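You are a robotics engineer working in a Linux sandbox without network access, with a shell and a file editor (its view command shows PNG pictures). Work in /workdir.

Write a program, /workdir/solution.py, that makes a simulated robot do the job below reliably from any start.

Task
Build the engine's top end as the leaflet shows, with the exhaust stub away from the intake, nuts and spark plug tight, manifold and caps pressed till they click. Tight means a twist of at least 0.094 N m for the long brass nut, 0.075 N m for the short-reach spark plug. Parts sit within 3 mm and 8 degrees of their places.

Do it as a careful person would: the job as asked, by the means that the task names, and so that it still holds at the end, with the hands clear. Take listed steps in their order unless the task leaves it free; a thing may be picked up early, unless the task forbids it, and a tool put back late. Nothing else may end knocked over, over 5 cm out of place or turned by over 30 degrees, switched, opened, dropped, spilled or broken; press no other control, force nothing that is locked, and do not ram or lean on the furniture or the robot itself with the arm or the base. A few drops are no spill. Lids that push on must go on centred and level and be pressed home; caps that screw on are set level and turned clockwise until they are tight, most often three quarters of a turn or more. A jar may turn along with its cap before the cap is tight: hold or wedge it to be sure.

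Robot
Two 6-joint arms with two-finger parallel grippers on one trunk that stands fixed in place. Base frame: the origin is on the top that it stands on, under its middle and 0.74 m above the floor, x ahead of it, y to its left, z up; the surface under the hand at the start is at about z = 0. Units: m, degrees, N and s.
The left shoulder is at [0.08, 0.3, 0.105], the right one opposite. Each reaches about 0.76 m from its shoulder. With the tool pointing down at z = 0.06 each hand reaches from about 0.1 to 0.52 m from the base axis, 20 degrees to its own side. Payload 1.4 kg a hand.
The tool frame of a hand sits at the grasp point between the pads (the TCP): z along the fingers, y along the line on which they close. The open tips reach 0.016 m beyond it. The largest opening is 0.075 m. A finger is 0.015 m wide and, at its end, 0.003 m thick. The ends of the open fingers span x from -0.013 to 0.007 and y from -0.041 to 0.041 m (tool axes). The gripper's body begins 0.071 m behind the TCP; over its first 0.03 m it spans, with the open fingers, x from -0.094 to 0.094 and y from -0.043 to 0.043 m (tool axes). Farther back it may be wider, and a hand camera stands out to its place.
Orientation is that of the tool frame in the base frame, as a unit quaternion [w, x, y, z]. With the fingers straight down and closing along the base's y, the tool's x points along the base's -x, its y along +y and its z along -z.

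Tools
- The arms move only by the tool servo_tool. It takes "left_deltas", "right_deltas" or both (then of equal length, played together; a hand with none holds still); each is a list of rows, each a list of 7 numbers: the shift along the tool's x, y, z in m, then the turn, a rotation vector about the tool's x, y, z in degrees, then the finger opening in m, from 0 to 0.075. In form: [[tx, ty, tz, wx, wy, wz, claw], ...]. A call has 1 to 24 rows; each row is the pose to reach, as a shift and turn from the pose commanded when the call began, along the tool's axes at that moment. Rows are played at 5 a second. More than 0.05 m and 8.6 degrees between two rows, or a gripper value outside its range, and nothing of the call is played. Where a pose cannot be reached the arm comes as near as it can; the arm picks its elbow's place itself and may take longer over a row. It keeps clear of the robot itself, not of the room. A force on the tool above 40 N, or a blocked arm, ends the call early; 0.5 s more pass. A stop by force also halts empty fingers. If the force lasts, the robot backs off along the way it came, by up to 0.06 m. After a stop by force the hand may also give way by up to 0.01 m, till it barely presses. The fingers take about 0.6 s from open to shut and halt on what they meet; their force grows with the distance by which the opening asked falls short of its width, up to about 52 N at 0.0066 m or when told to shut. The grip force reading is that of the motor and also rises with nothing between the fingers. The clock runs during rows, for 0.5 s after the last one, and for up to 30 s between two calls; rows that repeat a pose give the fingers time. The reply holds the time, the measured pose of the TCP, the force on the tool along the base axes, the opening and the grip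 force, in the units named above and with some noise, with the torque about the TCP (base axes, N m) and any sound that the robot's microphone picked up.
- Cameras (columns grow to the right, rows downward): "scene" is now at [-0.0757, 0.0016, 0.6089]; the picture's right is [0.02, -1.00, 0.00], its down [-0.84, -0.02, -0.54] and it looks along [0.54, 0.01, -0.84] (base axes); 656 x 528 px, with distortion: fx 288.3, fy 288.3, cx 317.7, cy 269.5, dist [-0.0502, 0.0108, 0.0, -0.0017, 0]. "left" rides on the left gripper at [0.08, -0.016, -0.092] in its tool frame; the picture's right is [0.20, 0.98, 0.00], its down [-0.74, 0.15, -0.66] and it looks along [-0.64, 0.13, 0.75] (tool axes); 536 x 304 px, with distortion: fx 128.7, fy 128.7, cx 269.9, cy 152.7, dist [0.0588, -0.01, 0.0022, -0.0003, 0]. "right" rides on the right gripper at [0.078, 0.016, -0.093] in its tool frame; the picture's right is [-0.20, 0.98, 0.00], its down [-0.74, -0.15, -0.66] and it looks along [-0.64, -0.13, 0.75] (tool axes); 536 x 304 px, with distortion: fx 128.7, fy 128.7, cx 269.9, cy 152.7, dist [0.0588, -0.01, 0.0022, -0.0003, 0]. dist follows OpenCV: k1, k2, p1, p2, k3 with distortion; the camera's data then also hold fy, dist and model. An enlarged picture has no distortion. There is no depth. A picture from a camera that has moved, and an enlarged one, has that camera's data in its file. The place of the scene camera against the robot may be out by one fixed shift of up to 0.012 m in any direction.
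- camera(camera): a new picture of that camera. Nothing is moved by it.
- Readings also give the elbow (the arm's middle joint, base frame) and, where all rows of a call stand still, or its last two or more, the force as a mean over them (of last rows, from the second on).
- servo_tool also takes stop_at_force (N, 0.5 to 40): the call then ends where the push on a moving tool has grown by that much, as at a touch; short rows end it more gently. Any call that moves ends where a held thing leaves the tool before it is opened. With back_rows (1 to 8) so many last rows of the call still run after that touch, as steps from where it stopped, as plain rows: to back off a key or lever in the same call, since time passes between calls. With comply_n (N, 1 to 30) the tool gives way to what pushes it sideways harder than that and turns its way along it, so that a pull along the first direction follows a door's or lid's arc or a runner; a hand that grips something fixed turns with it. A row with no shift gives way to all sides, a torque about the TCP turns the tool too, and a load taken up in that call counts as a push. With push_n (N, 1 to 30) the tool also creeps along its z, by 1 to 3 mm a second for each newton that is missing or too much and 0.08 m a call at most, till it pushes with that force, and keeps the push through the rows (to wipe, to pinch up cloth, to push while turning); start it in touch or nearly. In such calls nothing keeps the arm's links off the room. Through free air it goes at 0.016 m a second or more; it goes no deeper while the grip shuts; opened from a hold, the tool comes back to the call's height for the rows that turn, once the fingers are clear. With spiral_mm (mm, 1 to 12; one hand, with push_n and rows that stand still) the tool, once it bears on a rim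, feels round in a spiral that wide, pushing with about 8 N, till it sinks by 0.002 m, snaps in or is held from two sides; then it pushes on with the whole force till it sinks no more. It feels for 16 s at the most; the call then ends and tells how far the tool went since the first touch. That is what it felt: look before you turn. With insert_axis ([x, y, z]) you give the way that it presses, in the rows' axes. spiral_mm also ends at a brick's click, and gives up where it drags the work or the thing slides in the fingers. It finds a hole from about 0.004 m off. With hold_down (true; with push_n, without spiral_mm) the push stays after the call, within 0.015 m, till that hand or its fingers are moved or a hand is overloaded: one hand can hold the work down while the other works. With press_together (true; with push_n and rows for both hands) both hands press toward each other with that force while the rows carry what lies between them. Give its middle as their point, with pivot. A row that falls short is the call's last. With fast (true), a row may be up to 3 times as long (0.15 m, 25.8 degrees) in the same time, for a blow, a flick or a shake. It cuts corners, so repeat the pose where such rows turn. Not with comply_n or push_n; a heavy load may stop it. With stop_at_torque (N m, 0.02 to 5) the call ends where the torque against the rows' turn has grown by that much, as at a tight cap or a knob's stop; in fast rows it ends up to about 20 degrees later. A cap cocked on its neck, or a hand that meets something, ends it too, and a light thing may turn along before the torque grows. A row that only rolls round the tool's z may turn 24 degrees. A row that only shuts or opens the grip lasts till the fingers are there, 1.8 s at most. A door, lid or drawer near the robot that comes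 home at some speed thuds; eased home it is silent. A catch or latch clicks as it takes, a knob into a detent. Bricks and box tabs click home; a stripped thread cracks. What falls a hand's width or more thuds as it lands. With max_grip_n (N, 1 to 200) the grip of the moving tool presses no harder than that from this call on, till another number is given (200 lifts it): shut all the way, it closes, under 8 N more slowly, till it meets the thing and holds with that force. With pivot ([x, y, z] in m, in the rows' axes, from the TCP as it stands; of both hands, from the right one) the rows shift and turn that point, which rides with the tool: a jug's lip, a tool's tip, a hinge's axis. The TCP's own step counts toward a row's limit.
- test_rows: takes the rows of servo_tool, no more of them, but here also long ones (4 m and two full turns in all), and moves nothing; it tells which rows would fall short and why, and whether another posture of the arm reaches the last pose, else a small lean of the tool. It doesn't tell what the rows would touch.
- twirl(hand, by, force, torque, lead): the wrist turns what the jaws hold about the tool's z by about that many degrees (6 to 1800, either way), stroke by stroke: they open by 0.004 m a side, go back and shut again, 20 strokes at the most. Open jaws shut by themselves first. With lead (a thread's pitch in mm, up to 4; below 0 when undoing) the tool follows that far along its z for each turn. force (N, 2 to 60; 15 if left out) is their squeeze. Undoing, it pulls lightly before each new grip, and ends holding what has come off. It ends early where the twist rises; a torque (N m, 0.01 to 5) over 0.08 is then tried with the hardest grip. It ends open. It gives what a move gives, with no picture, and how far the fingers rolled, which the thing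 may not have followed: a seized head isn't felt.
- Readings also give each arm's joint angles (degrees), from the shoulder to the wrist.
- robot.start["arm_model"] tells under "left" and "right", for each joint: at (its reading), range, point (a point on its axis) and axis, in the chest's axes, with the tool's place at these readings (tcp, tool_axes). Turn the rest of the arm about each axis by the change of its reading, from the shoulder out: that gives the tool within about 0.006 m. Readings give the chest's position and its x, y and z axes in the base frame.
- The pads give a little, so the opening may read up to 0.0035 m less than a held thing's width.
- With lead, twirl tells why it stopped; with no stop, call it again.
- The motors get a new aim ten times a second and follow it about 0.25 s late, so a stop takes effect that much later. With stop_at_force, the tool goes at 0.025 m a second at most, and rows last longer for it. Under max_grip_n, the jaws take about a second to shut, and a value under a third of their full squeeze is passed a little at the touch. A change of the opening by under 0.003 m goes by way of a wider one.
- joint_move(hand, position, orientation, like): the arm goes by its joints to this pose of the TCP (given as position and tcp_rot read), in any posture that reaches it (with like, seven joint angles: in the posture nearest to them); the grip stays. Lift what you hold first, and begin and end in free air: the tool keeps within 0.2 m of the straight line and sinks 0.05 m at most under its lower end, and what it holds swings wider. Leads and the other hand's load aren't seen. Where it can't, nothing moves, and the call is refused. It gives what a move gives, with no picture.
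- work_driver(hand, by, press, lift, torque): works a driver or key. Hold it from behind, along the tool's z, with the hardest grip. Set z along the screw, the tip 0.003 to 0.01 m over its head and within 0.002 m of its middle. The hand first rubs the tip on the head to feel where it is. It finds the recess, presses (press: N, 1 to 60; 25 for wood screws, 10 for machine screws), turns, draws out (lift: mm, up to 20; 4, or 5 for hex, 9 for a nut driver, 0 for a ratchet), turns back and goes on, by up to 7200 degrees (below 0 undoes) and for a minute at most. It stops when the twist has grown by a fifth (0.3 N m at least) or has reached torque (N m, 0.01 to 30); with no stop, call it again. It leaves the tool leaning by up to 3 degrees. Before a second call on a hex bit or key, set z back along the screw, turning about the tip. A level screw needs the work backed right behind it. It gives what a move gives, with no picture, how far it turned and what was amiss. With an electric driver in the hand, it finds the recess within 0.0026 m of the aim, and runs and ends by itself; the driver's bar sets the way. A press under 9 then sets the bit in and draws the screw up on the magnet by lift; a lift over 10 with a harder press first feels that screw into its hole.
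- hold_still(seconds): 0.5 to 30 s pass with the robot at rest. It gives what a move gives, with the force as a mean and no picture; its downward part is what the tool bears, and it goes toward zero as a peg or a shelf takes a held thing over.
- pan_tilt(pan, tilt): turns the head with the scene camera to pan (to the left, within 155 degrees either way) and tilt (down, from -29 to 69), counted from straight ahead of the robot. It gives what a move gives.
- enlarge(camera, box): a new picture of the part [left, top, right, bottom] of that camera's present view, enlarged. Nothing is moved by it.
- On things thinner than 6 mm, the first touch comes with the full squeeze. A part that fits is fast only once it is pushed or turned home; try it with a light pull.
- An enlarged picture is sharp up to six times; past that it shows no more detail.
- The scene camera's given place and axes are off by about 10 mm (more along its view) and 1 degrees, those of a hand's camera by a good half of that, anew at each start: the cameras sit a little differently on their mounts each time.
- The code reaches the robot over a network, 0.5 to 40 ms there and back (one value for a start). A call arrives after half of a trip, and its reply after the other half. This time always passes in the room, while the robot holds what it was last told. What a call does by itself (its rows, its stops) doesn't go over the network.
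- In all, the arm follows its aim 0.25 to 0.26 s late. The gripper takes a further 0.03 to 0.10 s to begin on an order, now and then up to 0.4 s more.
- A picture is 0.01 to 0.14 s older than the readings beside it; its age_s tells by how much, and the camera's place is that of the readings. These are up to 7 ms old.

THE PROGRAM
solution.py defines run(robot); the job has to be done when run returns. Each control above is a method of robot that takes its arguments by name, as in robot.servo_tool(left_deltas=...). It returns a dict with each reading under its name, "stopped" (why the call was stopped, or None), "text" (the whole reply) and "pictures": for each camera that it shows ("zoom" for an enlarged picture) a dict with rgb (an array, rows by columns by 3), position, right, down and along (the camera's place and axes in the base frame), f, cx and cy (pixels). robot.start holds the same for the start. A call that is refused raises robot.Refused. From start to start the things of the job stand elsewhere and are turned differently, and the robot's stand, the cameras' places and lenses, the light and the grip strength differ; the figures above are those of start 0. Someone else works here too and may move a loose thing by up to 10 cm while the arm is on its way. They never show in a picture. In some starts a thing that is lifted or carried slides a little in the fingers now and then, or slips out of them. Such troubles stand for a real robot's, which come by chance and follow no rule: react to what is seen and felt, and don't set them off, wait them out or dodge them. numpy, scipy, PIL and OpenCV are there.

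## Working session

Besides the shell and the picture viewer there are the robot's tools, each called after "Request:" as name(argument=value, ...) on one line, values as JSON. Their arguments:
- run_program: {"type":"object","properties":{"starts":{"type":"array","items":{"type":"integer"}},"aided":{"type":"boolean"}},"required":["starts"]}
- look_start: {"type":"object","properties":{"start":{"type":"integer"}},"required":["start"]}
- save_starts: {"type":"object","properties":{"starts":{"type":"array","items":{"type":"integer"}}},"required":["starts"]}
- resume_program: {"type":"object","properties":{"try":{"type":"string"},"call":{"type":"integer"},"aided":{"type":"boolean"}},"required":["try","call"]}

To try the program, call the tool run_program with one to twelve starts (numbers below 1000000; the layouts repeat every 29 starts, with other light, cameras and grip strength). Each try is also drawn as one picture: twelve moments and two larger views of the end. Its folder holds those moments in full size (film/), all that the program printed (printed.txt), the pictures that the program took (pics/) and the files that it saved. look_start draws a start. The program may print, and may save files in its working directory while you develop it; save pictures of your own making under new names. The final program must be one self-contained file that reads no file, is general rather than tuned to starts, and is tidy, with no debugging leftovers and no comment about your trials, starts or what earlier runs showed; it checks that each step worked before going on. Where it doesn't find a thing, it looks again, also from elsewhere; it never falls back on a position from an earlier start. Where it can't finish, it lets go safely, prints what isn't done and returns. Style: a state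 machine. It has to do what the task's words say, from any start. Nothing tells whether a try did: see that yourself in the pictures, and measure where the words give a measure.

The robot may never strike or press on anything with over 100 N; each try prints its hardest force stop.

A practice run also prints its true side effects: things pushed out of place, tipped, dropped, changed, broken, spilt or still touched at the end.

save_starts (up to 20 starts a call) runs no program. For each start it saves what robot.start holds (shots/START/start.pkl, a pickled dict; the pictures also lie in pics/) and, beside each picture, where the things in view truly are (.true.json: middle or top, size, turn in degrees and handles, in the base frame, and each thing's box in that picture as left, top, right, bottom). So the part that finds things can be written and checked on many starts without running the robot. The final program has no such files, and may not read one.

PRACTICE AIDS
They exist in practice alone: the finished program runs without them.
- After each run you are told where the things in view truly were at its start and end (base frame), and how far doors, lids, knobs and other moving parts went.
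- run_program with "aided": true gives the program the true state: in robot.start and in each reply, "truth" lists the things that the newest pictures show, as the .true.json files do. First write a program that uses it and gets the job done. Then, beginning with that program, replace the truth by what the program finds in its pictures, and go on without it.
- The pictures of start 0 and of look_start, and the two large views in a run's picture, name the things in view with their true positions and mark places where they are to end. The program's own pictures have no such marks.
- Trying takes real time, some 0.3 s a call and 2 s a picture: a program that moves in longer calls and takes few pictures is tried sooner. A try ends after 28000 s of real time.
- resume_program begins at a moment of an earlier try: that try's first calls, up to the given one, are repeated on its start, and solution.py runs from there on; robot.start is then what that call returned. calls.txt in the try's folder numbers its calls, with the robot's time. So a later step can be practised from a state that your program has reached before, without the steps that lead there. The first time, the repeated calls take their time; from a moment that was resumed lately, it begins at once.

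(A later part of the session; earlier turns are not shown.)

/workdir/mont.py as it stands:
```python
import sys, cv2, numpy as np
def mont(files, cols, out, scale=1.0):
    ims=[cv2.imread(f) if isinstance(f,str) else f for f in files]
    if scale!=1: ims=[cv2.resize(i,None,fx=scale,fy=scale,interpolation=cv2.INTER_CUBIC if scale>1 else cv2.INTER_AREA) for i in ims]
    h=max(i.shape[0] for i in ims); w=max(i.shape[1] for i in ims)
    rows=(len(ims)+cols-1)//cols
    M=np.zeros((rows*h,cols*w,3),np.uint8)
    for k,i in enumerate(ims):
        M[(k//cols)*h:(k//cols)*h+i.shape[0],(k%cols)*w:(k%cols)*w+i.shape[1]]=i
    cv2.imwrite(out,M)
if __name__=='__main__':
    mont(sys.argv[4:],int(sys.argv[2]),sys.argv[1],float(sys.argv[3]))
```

View /workdir/tmp/a.png

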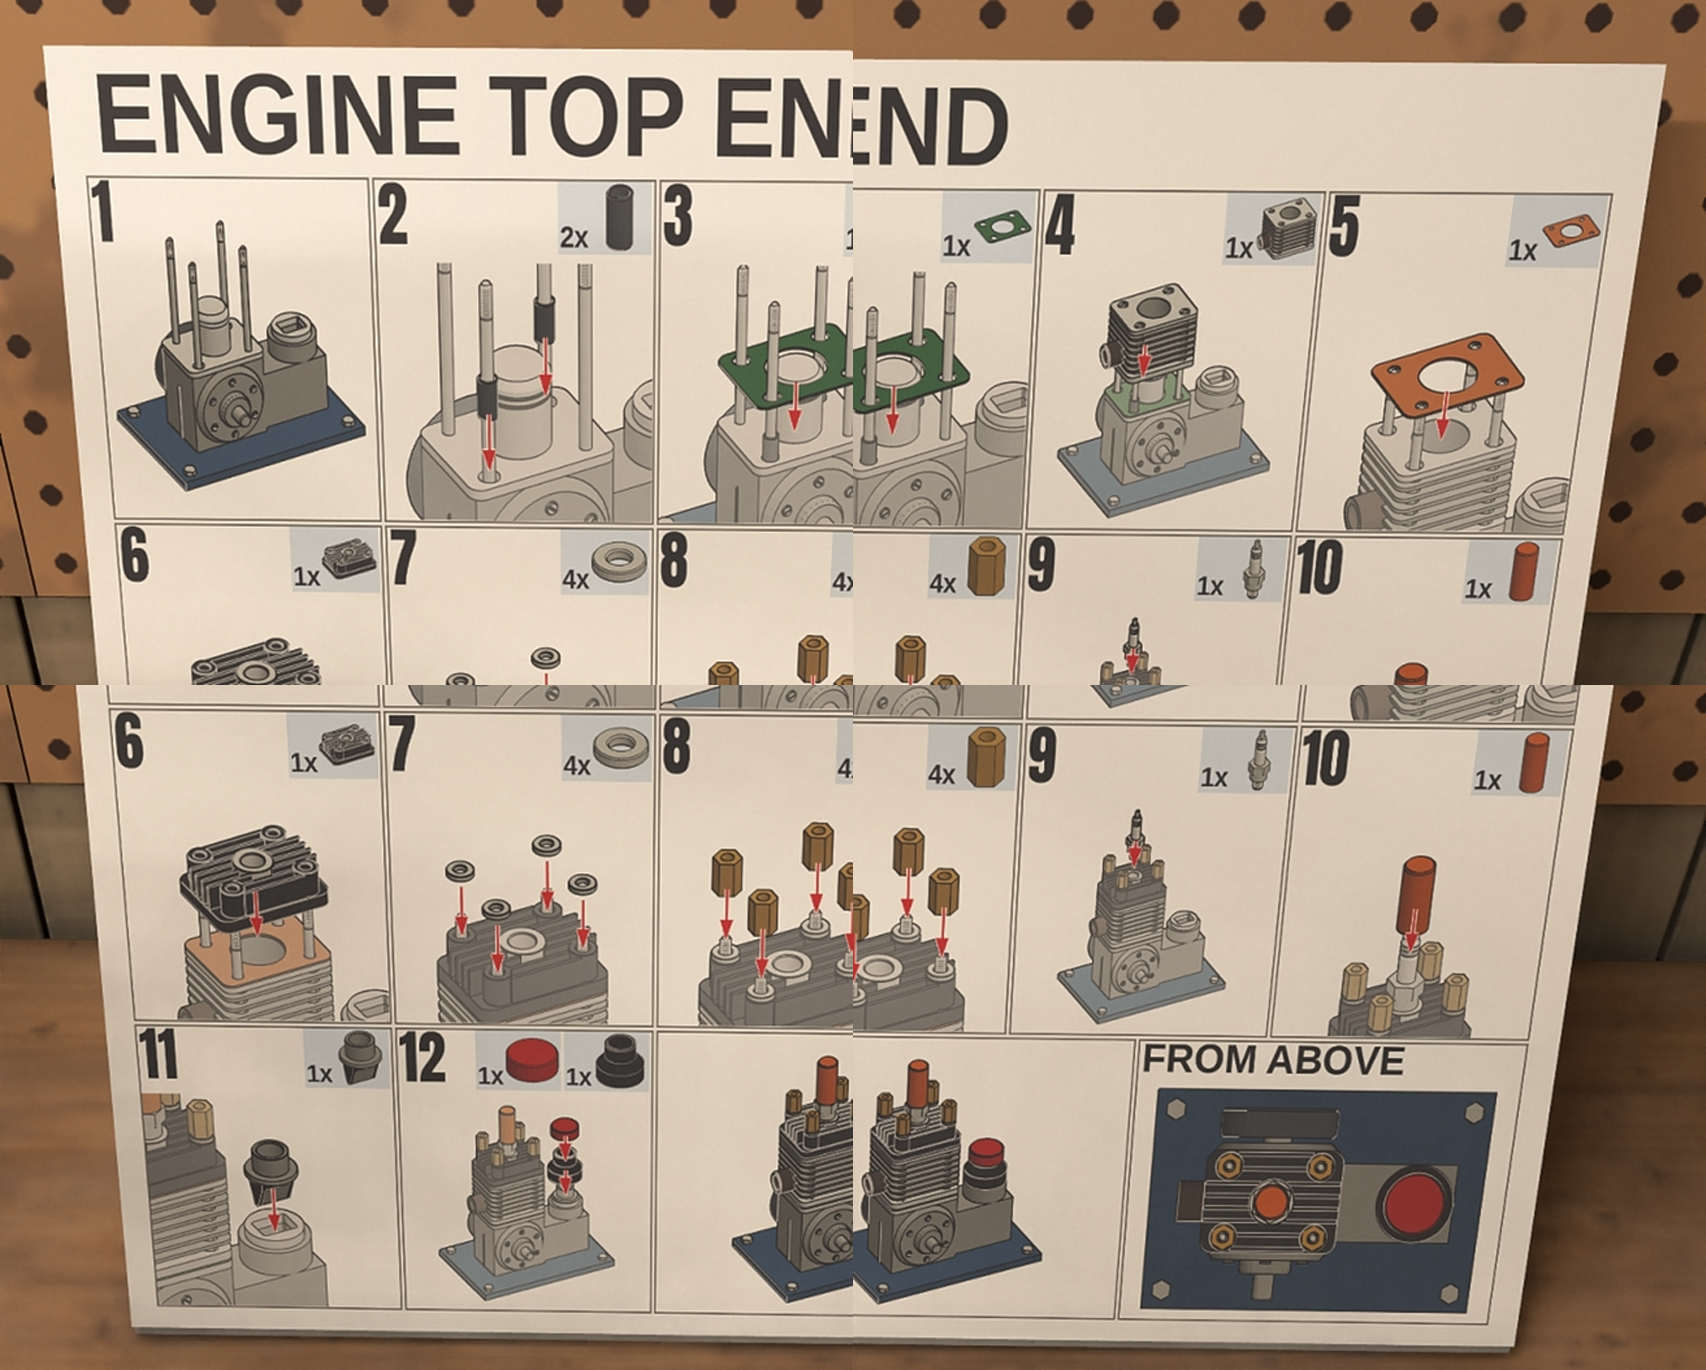

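View /workdir/tmp/b.png

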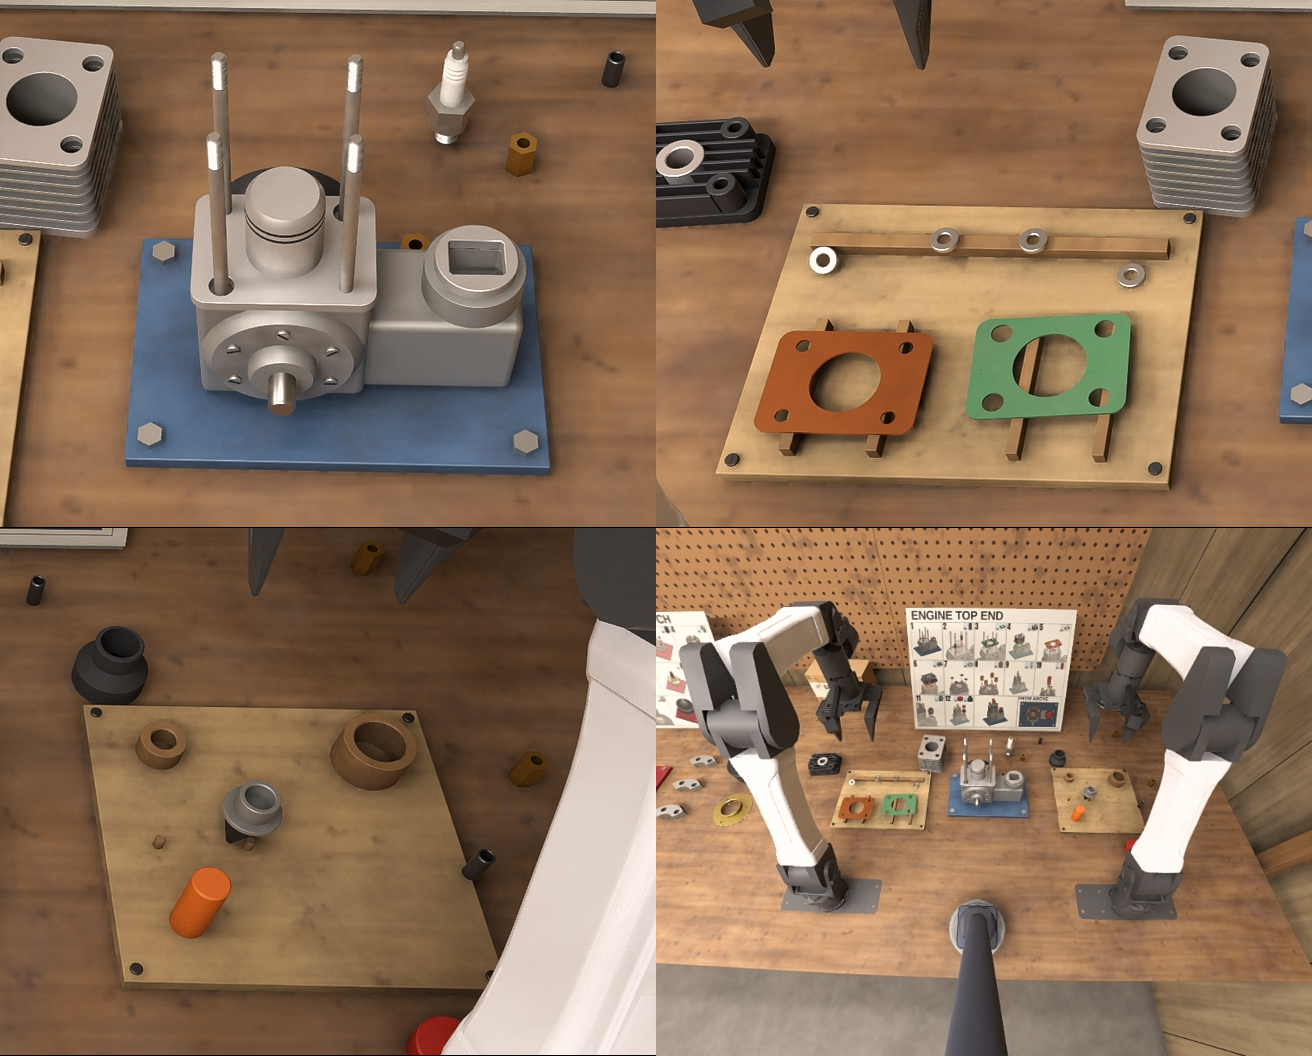

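```bash
cd /workdir; cat > lt.py <<'EOF'
import json,glob
def things(s):
    out=[]
    for c in ('scene','left','right'):
        for t in json.load(open(f'shots/{s}/pics/000_{c}.true.json'))['things']:
            t.pop('box',None)
            if t not in out: out.append(t)
    return out
if __name__=='__main__':
    from collections import defaultdict
    D=defaultdict(list)
    for s in range(20):
        for t in things(s): D[t['name']].append((s,t))
    for n,l in D.items():
        print(n, {tuple(t['size']) for s,t in l}, {k for s,t in l for k in t})
        print('   ',' | '.join(f"{s}:{int(t['centre'][0]*1000)},{int(t['centre'][1]*1000)},{int(t['foot_top_z'][0]*1000)}"+(f" y{t['yaw']:.0f}" if 'gasket' in n or 'cyl' in n or 'reed' in n else '')+(f" T{t['tilt']}" if t['tilt'] else '') for s,t in l))
EOF
python3 lt.py; python3 - <<'EOF'
import cv2
from mont import mont
mont([cv2.imread(f'/workdir/shots/{s}/pics/000_scene.png')[60:400] for s in range(1,13)],3,'/workdir/tmp/a.png')
EOF
```

```text
hollow dowel {(0.01, 0.01, 0.019)} {'tilt', 'centre', 'name', 'size', 'foot_top_z', 'yaw'}
    0:487,-166,0 | 0:280,-385,9 | 1:97,-169,0 | 1:155,-52,0 | 2:363,7,0 | 2:408,37,0 | 3:420,-215,0 | 3:335,-146,9 | 4:359,63,0 | 5:64,-69,0 | 5:410,155,0 | 6:342,-332,9 | 6:321,-360,9 | 7:182,-38,0 | 7:148,126,0 | 8:498,-169,0 | 8:294,-332,9 | 9:357,-296,9 | 9:400,63,0 | 10:420,-23,0 | 10:497,-5,0 | 11:210,114,0 | 11:341,-270,9 | 12:244,-181,9 | 12:409,-199,-2 T90 | 13:296,-328,9 | 13:143,-92,0 | 14:377,-241,0 | 14:55,-84,0 | 15:419,-326,0 | 15:318,-208,0 | 16:125,-436,0 | 16:475,-110,0 | 17:317,-264,9 | 17:453,-249,0 | 18:434,-299,0 | 18:148,-292,0 | 19:251,-176,9 | 19:378,-406,0
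green base gasket {(0.078, 0.058, 0.001)} {'tilt', 'centre', 'name', 'size', 'foot_top_z', 'yaw'}
    0:269,190,17 y-86 | 1:207,280,17 y-90 | 2:219,285,17 y-96 | 3:257,280,17 y-90 | 4:207,180,17 y-90 | 5:257,280,17 y-90 | 6:287,134,17 y-89 | 7:260,286,17 y-87 | 8:257,137,17 y-92 | 9:261,232,17 y-88 | 10:258,230,17 y-90 | 11:257,230,17 y-90 | 12:260,236,17 y-89 | 13:257,130,17 y-90 | 14:233,230,17 y-91 | 15:280,133,17 y-89 | 16:266,141,17 y-88 | 17:266,234,17 y-92 | 18:268,140,17 y-88 | 19:274,239,17 y-92
finned cylinder {(0.093, 0.058, 0.056)} {'tilt', 'centre', 'name', 'size', 'foot_top_z', 'yaw'}
    0:425,123,0 y174 | 1:374,-8,0 y57 | 2:406,289,0 y43 | 3:437,494,0 y109 | 4:-18,126,0 y-169 | 5:429,274,0 y-180 | 6:461,-183,0 y94 | 7:452,245,0 y-137 | 8:440,123,0 y163 | 9:442,199,0 y68 | 10:443,290,0 y145 | 11:389,436,0 y8 | 12:458,220,0 y-72 | 13:468,312,0 y-24 | 14:407,186,0 y70 | 15:171,-38,0 y53 | 16:457,-15,0 y109 | 17:20,122,0 y-40 | 18:456,9,0 y-41 | 19:444,226,0 y-41
copper head gasket {(0.078, 0.058, 0.001)} {'tilt', 'centre', 'name', 'size', 'foot_top_z', 'yaw'}
    0:258,290,17 y-90 | 1:236,379,9 y-98 T11 | 2:235,387,17 y-94 | 3:258,390,17 y-90 | 4:231,287,17 y-94 | 5:258,390,17 y-90 | 6:258,240,17 y-90 | 7:258,390,17 y-90 | 8:258,240,17 y-90 | 9:281,329,17 y-95 | 10:269,328,17 y-90 | 11:284,333,17 y-86 | 12:274,333,17 y-94 | 13:259,238,17 y-87 | 14:227,338,17 y-93 | 15:277,229,17 y-88 | 16:258,240,17 y-90 | 17:266,333,17 y-96 | 18:269,236,17 y-93 | 19:258,340,17 y-90
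cylinder head {(0.078, 0.058, 0.024)} {'tilt', 'centre', 'name', 'size', 'foot_top_z', 'yaw'}
    0:393,413,0 y-84 | 1:388,195,0 y138 | 2:397,118,0 y7 | 3:421,178,0 y53 | 4:368,365,0 y53 | 5:419,474,0 y-84 | 6:536,256,0 y29 | 7:444,362,0 y118 | 8:90,130,0 y-120 | 9:509,342,0 y-12 | 10:429,440,0 y-155 | 11:523,380,0 y65 | 12:269,484,0 y-102 | 13:420,84,0 y-151 | 14:506,369,0 y139 | 15:417,83,0 y-79 | 16:435,124,0 y-149 | 17:412,474,0 y71 | 18:510,335,0 y-146 | 19:466,340,0 y96
thick head washer {(0.015, 0.015, 0.003)} {'tilt', 'centre', 'name', 'size', 'foot_top_z', 'yaw'}
    0:333,321,9 T27 | 0:344,258,17 | 0:345,211,17 | 0:329,158,9 | 1:295,407,17 | 1:295,359,17 | 1:295,311,17 | 1:264,302,9 | 2:295,407,17 | 2:295,359,17 | 2:295,311,17 | 2:283,264,9 T27 | 3:346,407,17 | 3:315,360,9 | 3:316,327,9 | 3:330,289,9 | 4:295,307,17 | 4:295,259,17 | 4:295,211,17 | 4:281,165,9 | 5:333,415,9 | 5:310,352,9 | 5:329,294,9 | 5:331,250,9 | 6:345,257,17 | 6:328,223,9 | 6:345,145,17 | 6:345,115,17 | 7:315,412,9 | 7:333,365,9 | 7:330,294,9 | 7:345,263,17 | 8:331,268,9 | 8:330,198,9 | 8:311,150,9 | 8:345,113,17 | 9:345,354,17 | 9:345,309,17 | 9:345,267,17 | 9:333,235,9 T27 | 10:328,359,9 | 10:333,318,9 | 10:345,261,17 | 10:329,222,9 | 11:345,357,17 | 11:345,309,17 | 11:332,250,9 | 11:345,213,17 | 12:346,362,17 | 12:345,309,17 | 12:316,251,9 | 12:345,213,17 | 13:332,256,9 | 13:313,148,9 | 13:345,161,17 | 13:345,113,17 | 14:296,351,17 | 14:295,309,17 | 14:295,261,17 | 14:295,213,17 | 15:345,257,17 | 15:345,209,17 | 15:333,171,9 | 15:345,113,17 | 16:345,257,17 | 16:332,195,9 | 16:345,161,17 | 16:345,113,17 | 17:345,357,17 | 17:345,309,17 | 17:329,249,9 | 17:331,198,9 | 18:331,258,9 | 18:345,225,17 | 18:329,157,9 | 18:331,122,9 | 19:332,351,9 | 19:345,309,17 | 19:345,261,17 | 19:332,223,9
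reed valve {(0.032, 0.032, 0.035)} {'tilt', 'centre', 'name', 'size', 'foot_top_z', 'yaw'}
    0:305,-263,9 y134 | 1:400,-125,0 y-4 | 2:98,99,0 y89 | 3:230,-53,-12 y-179 T54 | 4:34,-131,-12 y-34 T54 | 5:482,4,0 y-22 | 6:514,-316,0 y86 | 7:222,-352,0 y-112 | 8:268,-486,0 y-77 | 9:364,-224,9 y-161 | 10:266,-78,0 y-99 T180 | 11:370,-59,8 y36 | 12:71,-96,0 y14 | 13:439,-197,0 y-154 | 14:412,-112,0 y-79 | 16:113,-175,0 y-137 | 17:342,-194,9 y-51 | 18:459,-91,0 y-87 | 19:435,-151,0 y-64
long brass nut {(0.013, 0.015, 0.018)} {'tilt', 'centre', 'name', 'size', 'foot_top_z', 'yaw'}
    0:428,-113,0 | 0:352,-438,0 | 0:521,-385,0 | 0:357,-56,8 | 1:285,-358,0 | 1:74,-29,0 | 1:211,-177,9 | 1:280,-138,9 | 2:230,-194,9 | 2:118,-197,0 | 2:310,-146,9 | 2:185,-36,0 | 3:464,-260,0 | 3:91,-158,0 | 3:184,187,0 | 4:209,-169,0 T90 | 4:386,-12,0 | 4:309,-151,0 | 4:194,-226,9 | 5:426,77,0 | 5:229,-366,0 | 5:199,40,0 | 5:92,-141,0 | 6:135,-70,0 | 6:196,-120,0 | 6:193,-28,0 | 7:364,-338,0 | 7:294,-233,9 | 7:416,-64,0 | 7:94,-172,0 | 8:408,-64,0 | 8:629,-369,0 | 8:449,-307,0 | 8:220,-160,0 | 9:114,-238,0 | 9:496,-235,0 | 9:490,-346,0 | 9:123,-57,0 | 10:467,73,0 | 10:400,-63,0 | 10:175,-158,0 | 10:153,49,0 | 11:198,21,0 | 11:448,-250,0 | 11:162,-120,0 | 12:501,-14,0 | 12:421,-26,0 | 12:399,70,0 | 12:130,10,0 | 13:194,-116,0 | 13:363,-321,9 | 13:310,-470,0 | 14:465,-367,0 | 14:329,-97,0 | 14:264,-244,9 | 14:121,0,0 | 15:488,-214,0 | 15:437,-12,0 | 15:387,-181,0 | 15:104,-119,0 | 16:380,-177,-3 T90 | 16:187,-55,0 | 16:190,-111,0 | 16:264,-271,9 | 17:227,-99,0 | 17:365,-107,0 | 17:391,-53,-3 T90 | 17:255,-175,9 | 18:506,-132,0 | 18:489,-189,0 | 18:413,-123,0 | 18:446,-214,0 | 19:458,22,0 | 19:410,16,0 | 19:448,-73,0 | 19:164,-127,0
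short-reach spark plug {(0.021, 0.024, 0.068)} {'tilt', 'centre', 'name', 'size', 'foot_top_z', 'yaw'}
    0:446,-77,0 | 1:223,-121,9 | 2:206,-103,9 | 3:412,-81,0 | 4:130,98,0 | 5:257,-125,9 | 6:435,-329,0 | 7:162,1,0 | 8:488,-341,0 | 9:54,-207,13 T4 | 10:63,-206,14 T3 | 11:423,20,0 | 12:335,-260,9 | 13:204,-47,0 | 14:399,19,0 | 15:439,-112,0 | 16:303,58,-3 T82 | 17:489,-324,0 | 18:268,-90,8 | 19:188,-78,0
orange suppressor cap {(0.02, 0.02, 0.043)} {'tilt', 'centre', 'name', 'size', 'foot_top_z', 'yaw'}
    3:87,-79,0 | 4:386,-66,0 | 6:350,-206,0 | 11:427,-32,0 | 13:158,-227,0 | 15:249,-93,8
```

View /workdir/tmp/a.png

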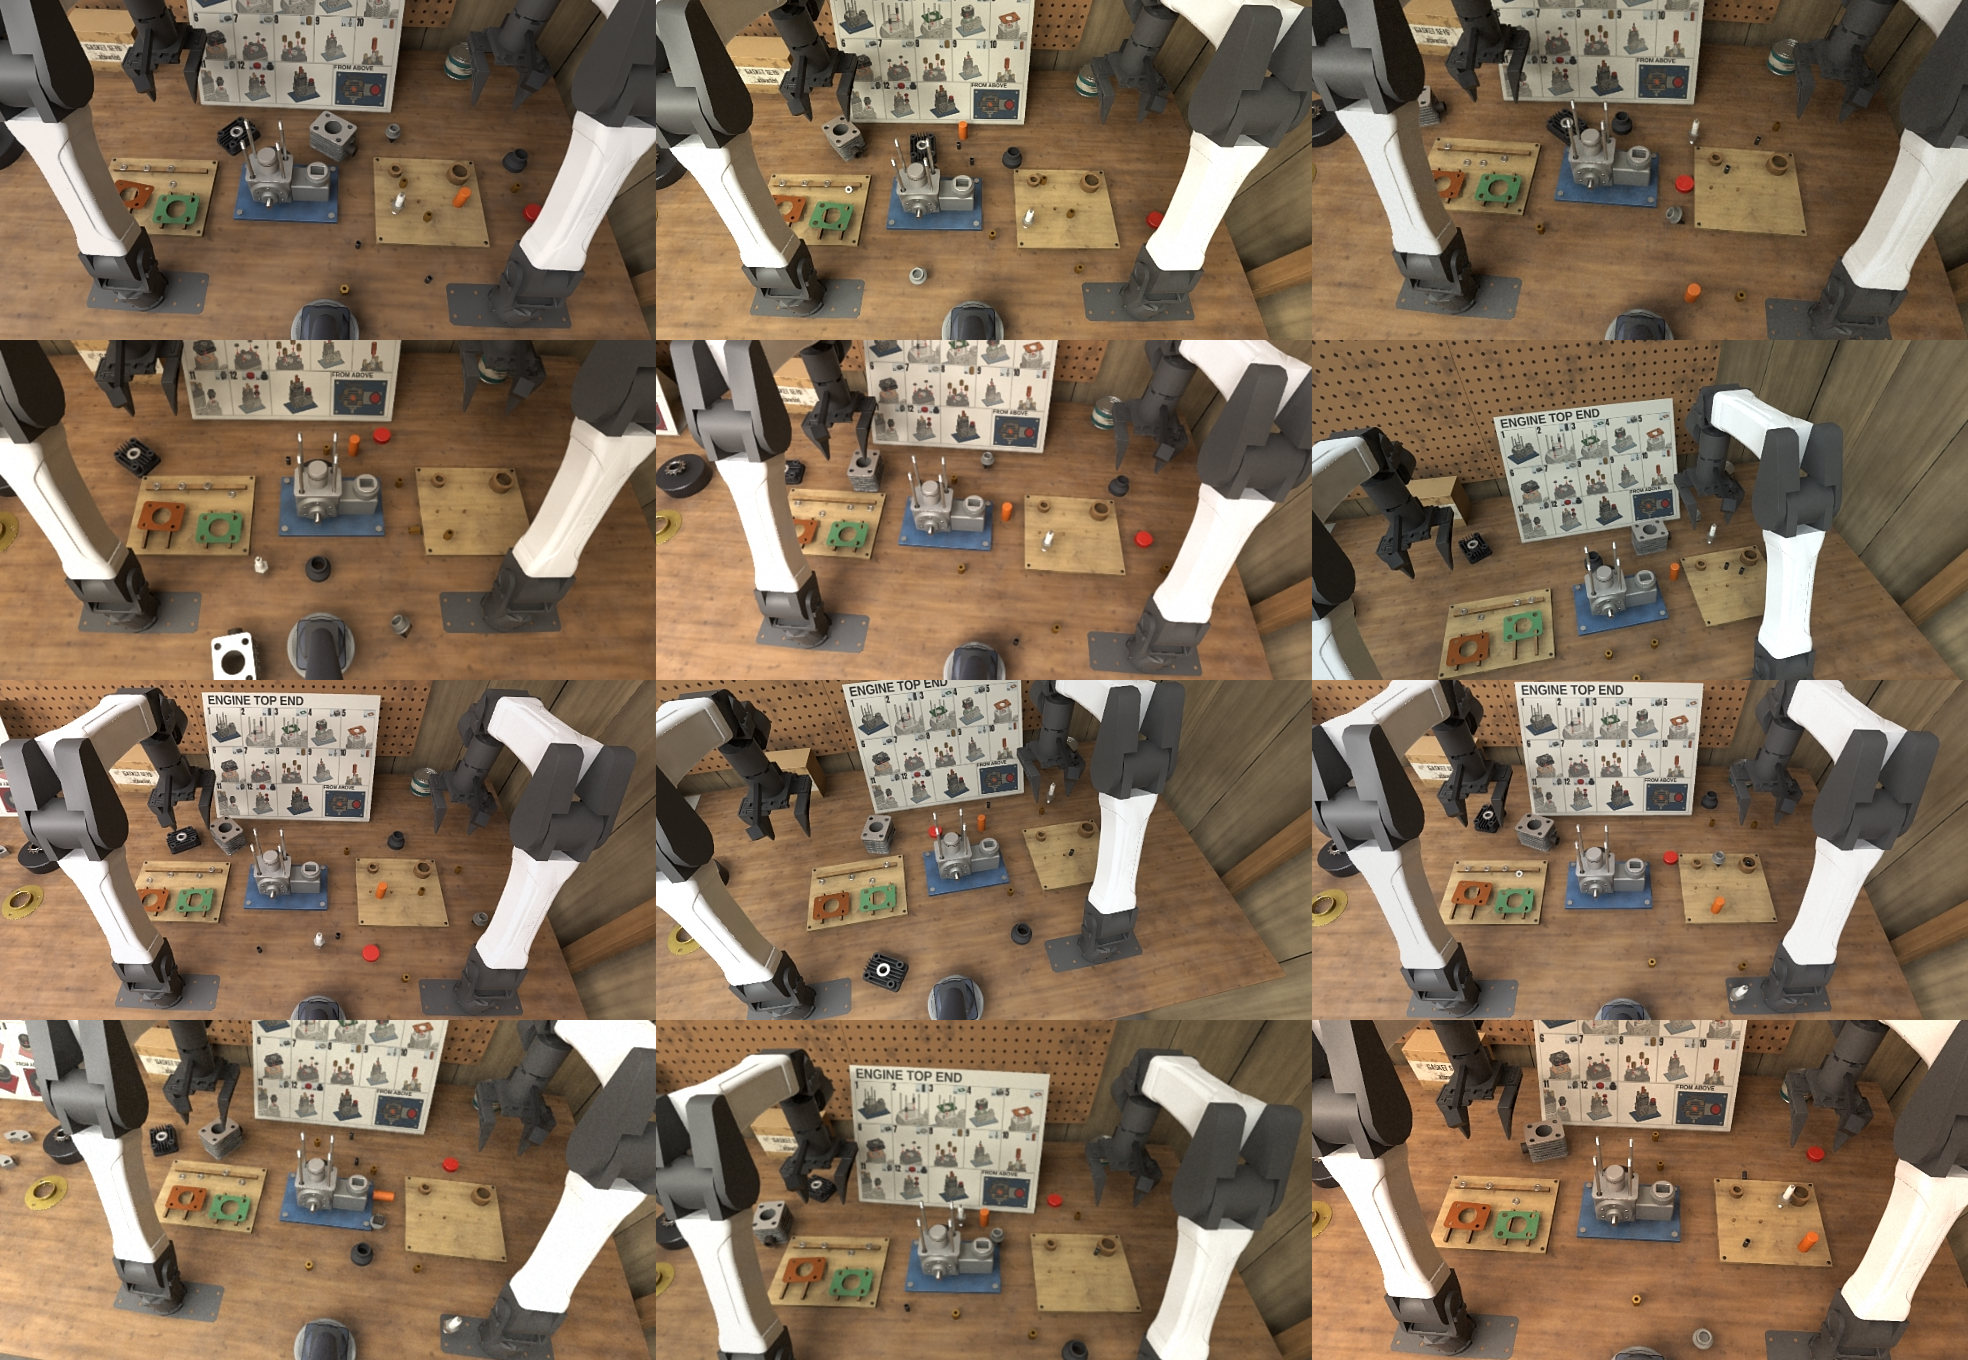

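```bash
cd /workdir; which gcc g++ cc clang; python3 -V; pip list 2>/dev/null | head -40; python3 - <<'EOF'
import pickle
for s in range(20):
    d=pickle.load(open(f'shots/{s}/start.pkl','rb'))
    p=d['pictures']
    print(s,d['head pan, tilt'],p['scene']['position'],[ (p[c]['f'],p[c]['rgb'].shape[:2]) for c in p], d['left_position'],d['right_position'])
EOF
cat > solution.py <<'EOF'
import numpy as np, time, os
def run(robot):
    print(os.cpu_count(), os.getcwd())
    def T(name, f, **k):
        t=time.time(); r=f(**k); 
        print(name, 'real %.2f'%(time.time()-t), 'sim', r.get('time'), list(r['pictures'].keys()), r['stopped'], r.get('right_position'), r.get('right_tcp_rot'), r.get('right_contact_force'), r.get('right_joint angles'))
        return r
    print('t0',time.time())
    r=T('servo1',robot.servo_tool,right_deltas=[[0,0,-0.04,0,0,0,0.075]])
    print(r['text'])
    r=T('servo24',robot.servo_tool,right_deltas=[[0.004*i,0.004*i,-0.002*i,0,0,0,0.03] for i in range(1,25)])
    r=T('hold',robot.hold_still,seconds=2)
    for c in ('right','scene'):
        r=T('cam',robot.camera,camera=c)
        print(r['text'],r.keys())
        r=T('zoom',robot.enlarge,camera=c,box=[200,100,340,180])
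        print(r['text'],r.keys())
    for i in range(8):
        r=T('small',robot.servo_tool,right_deltas=[[0.001,0,0,0,0,0,0.03]])
    for i in range(8):
        r=T('small',robot.servo_tool,right_deltas=[[-0.001,0,0,0,0,0,0.03]])
    r=T('test',robot.test_rows,right_deltas=[[-0.5,0,0,0,0,0,0.03]])
    print(r['text'],r.keys())
    r=T('jm',robot.joint_move,hand='right',position=[0.3,-0.4,0.2],orientation=[0,0,1,0])
    print(r['text'],r.keys())
    r=T('pt',robot.pan_tilt,pan=0,tilt=69)
    print(r['pictures'].get('scene',{}).get('position'))
    print('t1',time.time())
EOF
```

```text
Python 3.13.15
0 [1.1, 57.3] [-0.0757  0.0016  0.6089] [(288.3, (528, 656)), (128.7, (304, 536)), (128.7, (304, 536))] [0.3979, 0.296, 0.1122] [0.399, -0.2962, 0.1191]
1 [2.4, 61.6] [-0.0823  0.0033  0.6029] [(351.8, (528, 656)), (128.7, (304, 536)), (128.7, (304, 536))] [0.3938, 0.2968, 0.1159] [0.3989, -0.2966, 0.1192]
2 [0.8, 60.3] [-0.0802  0.0011  0.6048] [(324.8, (528, 656)), (128.7, (304, 536)), (128.7, (304, 536))] [0.3958, 0.2963, 0.1173] [0.3983, -0.2963, 0.1193]
3 [5.2, 60.2] [-0.0805  0.0073  0.6048] [(367.4, (528, 656)), (128.7, (304, 536)), (128.7, (304, 536))] [0.3975, 0.2965, 0.1122] [0.399, -0.2962, 0.1193]
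4 [-0.4, 67.3] [-9.180e-02 -5.000e-04  5.956e-01] [(355.1, (528, 656)), (128.7, (304, 536)), (128.7, (304, 536))] [0.3941, 0.2967, 0.1154] [0.3979, -0.2964, 0.1196]
5 [4.1, 60.9] [-0.0814  0.0056  0.6038] [(344.3, (528, 656)), (128.7, (304, 536)), (128.7, (304, 536))] [0.3985, 0.2965, 0.1036] [0.3986, -0.2967, 0.1189]
6 [-11.8, 49.0] [-0.0663 -0.0195  0.6219] [(326.1, (528, 656)), (128.7, (304, 536)), (128.7, (304, 536))] [0.3983, 0.2963, 0.1116] [0.3986, -0.2961, 0.1181]
7 [1.2, 59.0] [-0.0783  0.0017  0.6066] [(310.0, (528, 656)), (128.7, (304, 536)), (128.7, (304, 536))] [0.3963, 0.2966, 0.1187] [0.3982, -0.2964, 0.1194]
8 [-10.8, 60.8] [-0.0824 -0.0149  0.604 ] [(297.4, (528, 656)), (128.7, (304, 536)), (128.7, (304, 536))] [0.3975, 0.2984, 0.1174] [0.3984, -0.2964, 0.1175]
9 [0.0, 58.5] [-0.0775 -0.      0.6072] [(314.7, (528, 656)), (128.7, (304, 536)), (128.7, (304, 536))] [0.3987, 0.2963, 0.1188] [0.3991, -0.2967, 0.1249]
10 [7.5, 60.7] [-0.0817  0.0102  0.604 ] [(336.6, (528, 656)), (128.7, (304, 536)), (128.7, (304, 536))] [0.3978, 0.2967, 0.1187] [0.3977, -0.2963, 0.1251]
11 [0.6, 52.0] [-0.0682  0.0009  0.6172] [(338.8, (528, 656)), (128.7, (304, 536)), (128.7, (304, 536))] [0.3994, 0.2964, 0.1091] [0.3985, -0.2962, 0.1182]
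12 [3.0, 60.4] [-0.0805  0.0042  0.6046] [(363.1, (528, 656)), (128.7, (304, 536)), (128.7, (304, 536))] [0.3972, 0.2965, 0.1128] [0.3986, -0.2958, 0.1193]
13 [-8.0, 59.5] [-0.0798 -0.0113  0.6057] [(317.0, (528, 656)), (128.7, (304, 536)), (128.7, (304, 536))] [0.3978, 0.2964, 0.1032] [0.4, -0.2962, 0.1195]
14 [3.2, 60.3] [-0.0804  0.0045  0.6046] [(364.4, (528, 656)), (128.7, (304, 536)), (128.7, (304, 536))] [0.3988, 0.2961, 0.1126] [0.3989, -0.2959, 0.1193]
15 [-15.1, 58.5] [-0.0804 -0.0215  0.6072] [(373.5, (528, 656)), (128.7, (304, 536)), (128.7, (304, 536))] [0.3973, 0.2968, 0.1074] [0.3993, -0.2959, 0.1159]
16 [-13.4, 55.9] [-0.0759 -0.02    0.6111] [(278.0, (528, 656)), (128.7, (304, 536)), (128.7, (304, 536))] [0.3985, 0.2962, 0.1019] [0.3989, -0.2962, 0.1187]
17 [10.5, 59.6] [-0.0806  0.0147  0.6056] [(312.5, (528, 656)), (128.7, (304, 536)), (128.7, (304, 536))] [0.3975, 0.2966, 0.1134] [0.3964, -0.2963, 0.1207]
18 [-2.1, 55.9] [-0.0737 -0.0032  0.611 ] [(324.0, (528, 656)), (128.7, (304, 536)), (128.7, (304, 536))] [0.3968, 0.2969, 0.1125] [0.3984, -0.2965, 0.1191]
19 [2.0, 57.5] [-0.076   0.003   0.6087] [(292.7, (528, 656)), (128.7, (304, 536)), (128.7, (304, 536))] [0.3984, 0.2958, 0.1128] [0.398, -0.2964, 0.1195]which: no gcc in (/usr/local/sbin:/usr/local/bin:/usr/sbin:/usr/bin:/sbin:/bin)
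which: no g++ in (/usr/local/sbin:/usr/local/bin:/usr/sbin:/usr/bin:/sbin:/bin)
which: no cc in (/usr/local/sbin:/usr/local/bin:/usr/sbin:/usr/bin:/sbin:/bin)
which: no clang in (/usr/local/sbin:/usr/local/bin:/usr/sbin:/usr/bin:/sbin:/bin)
```

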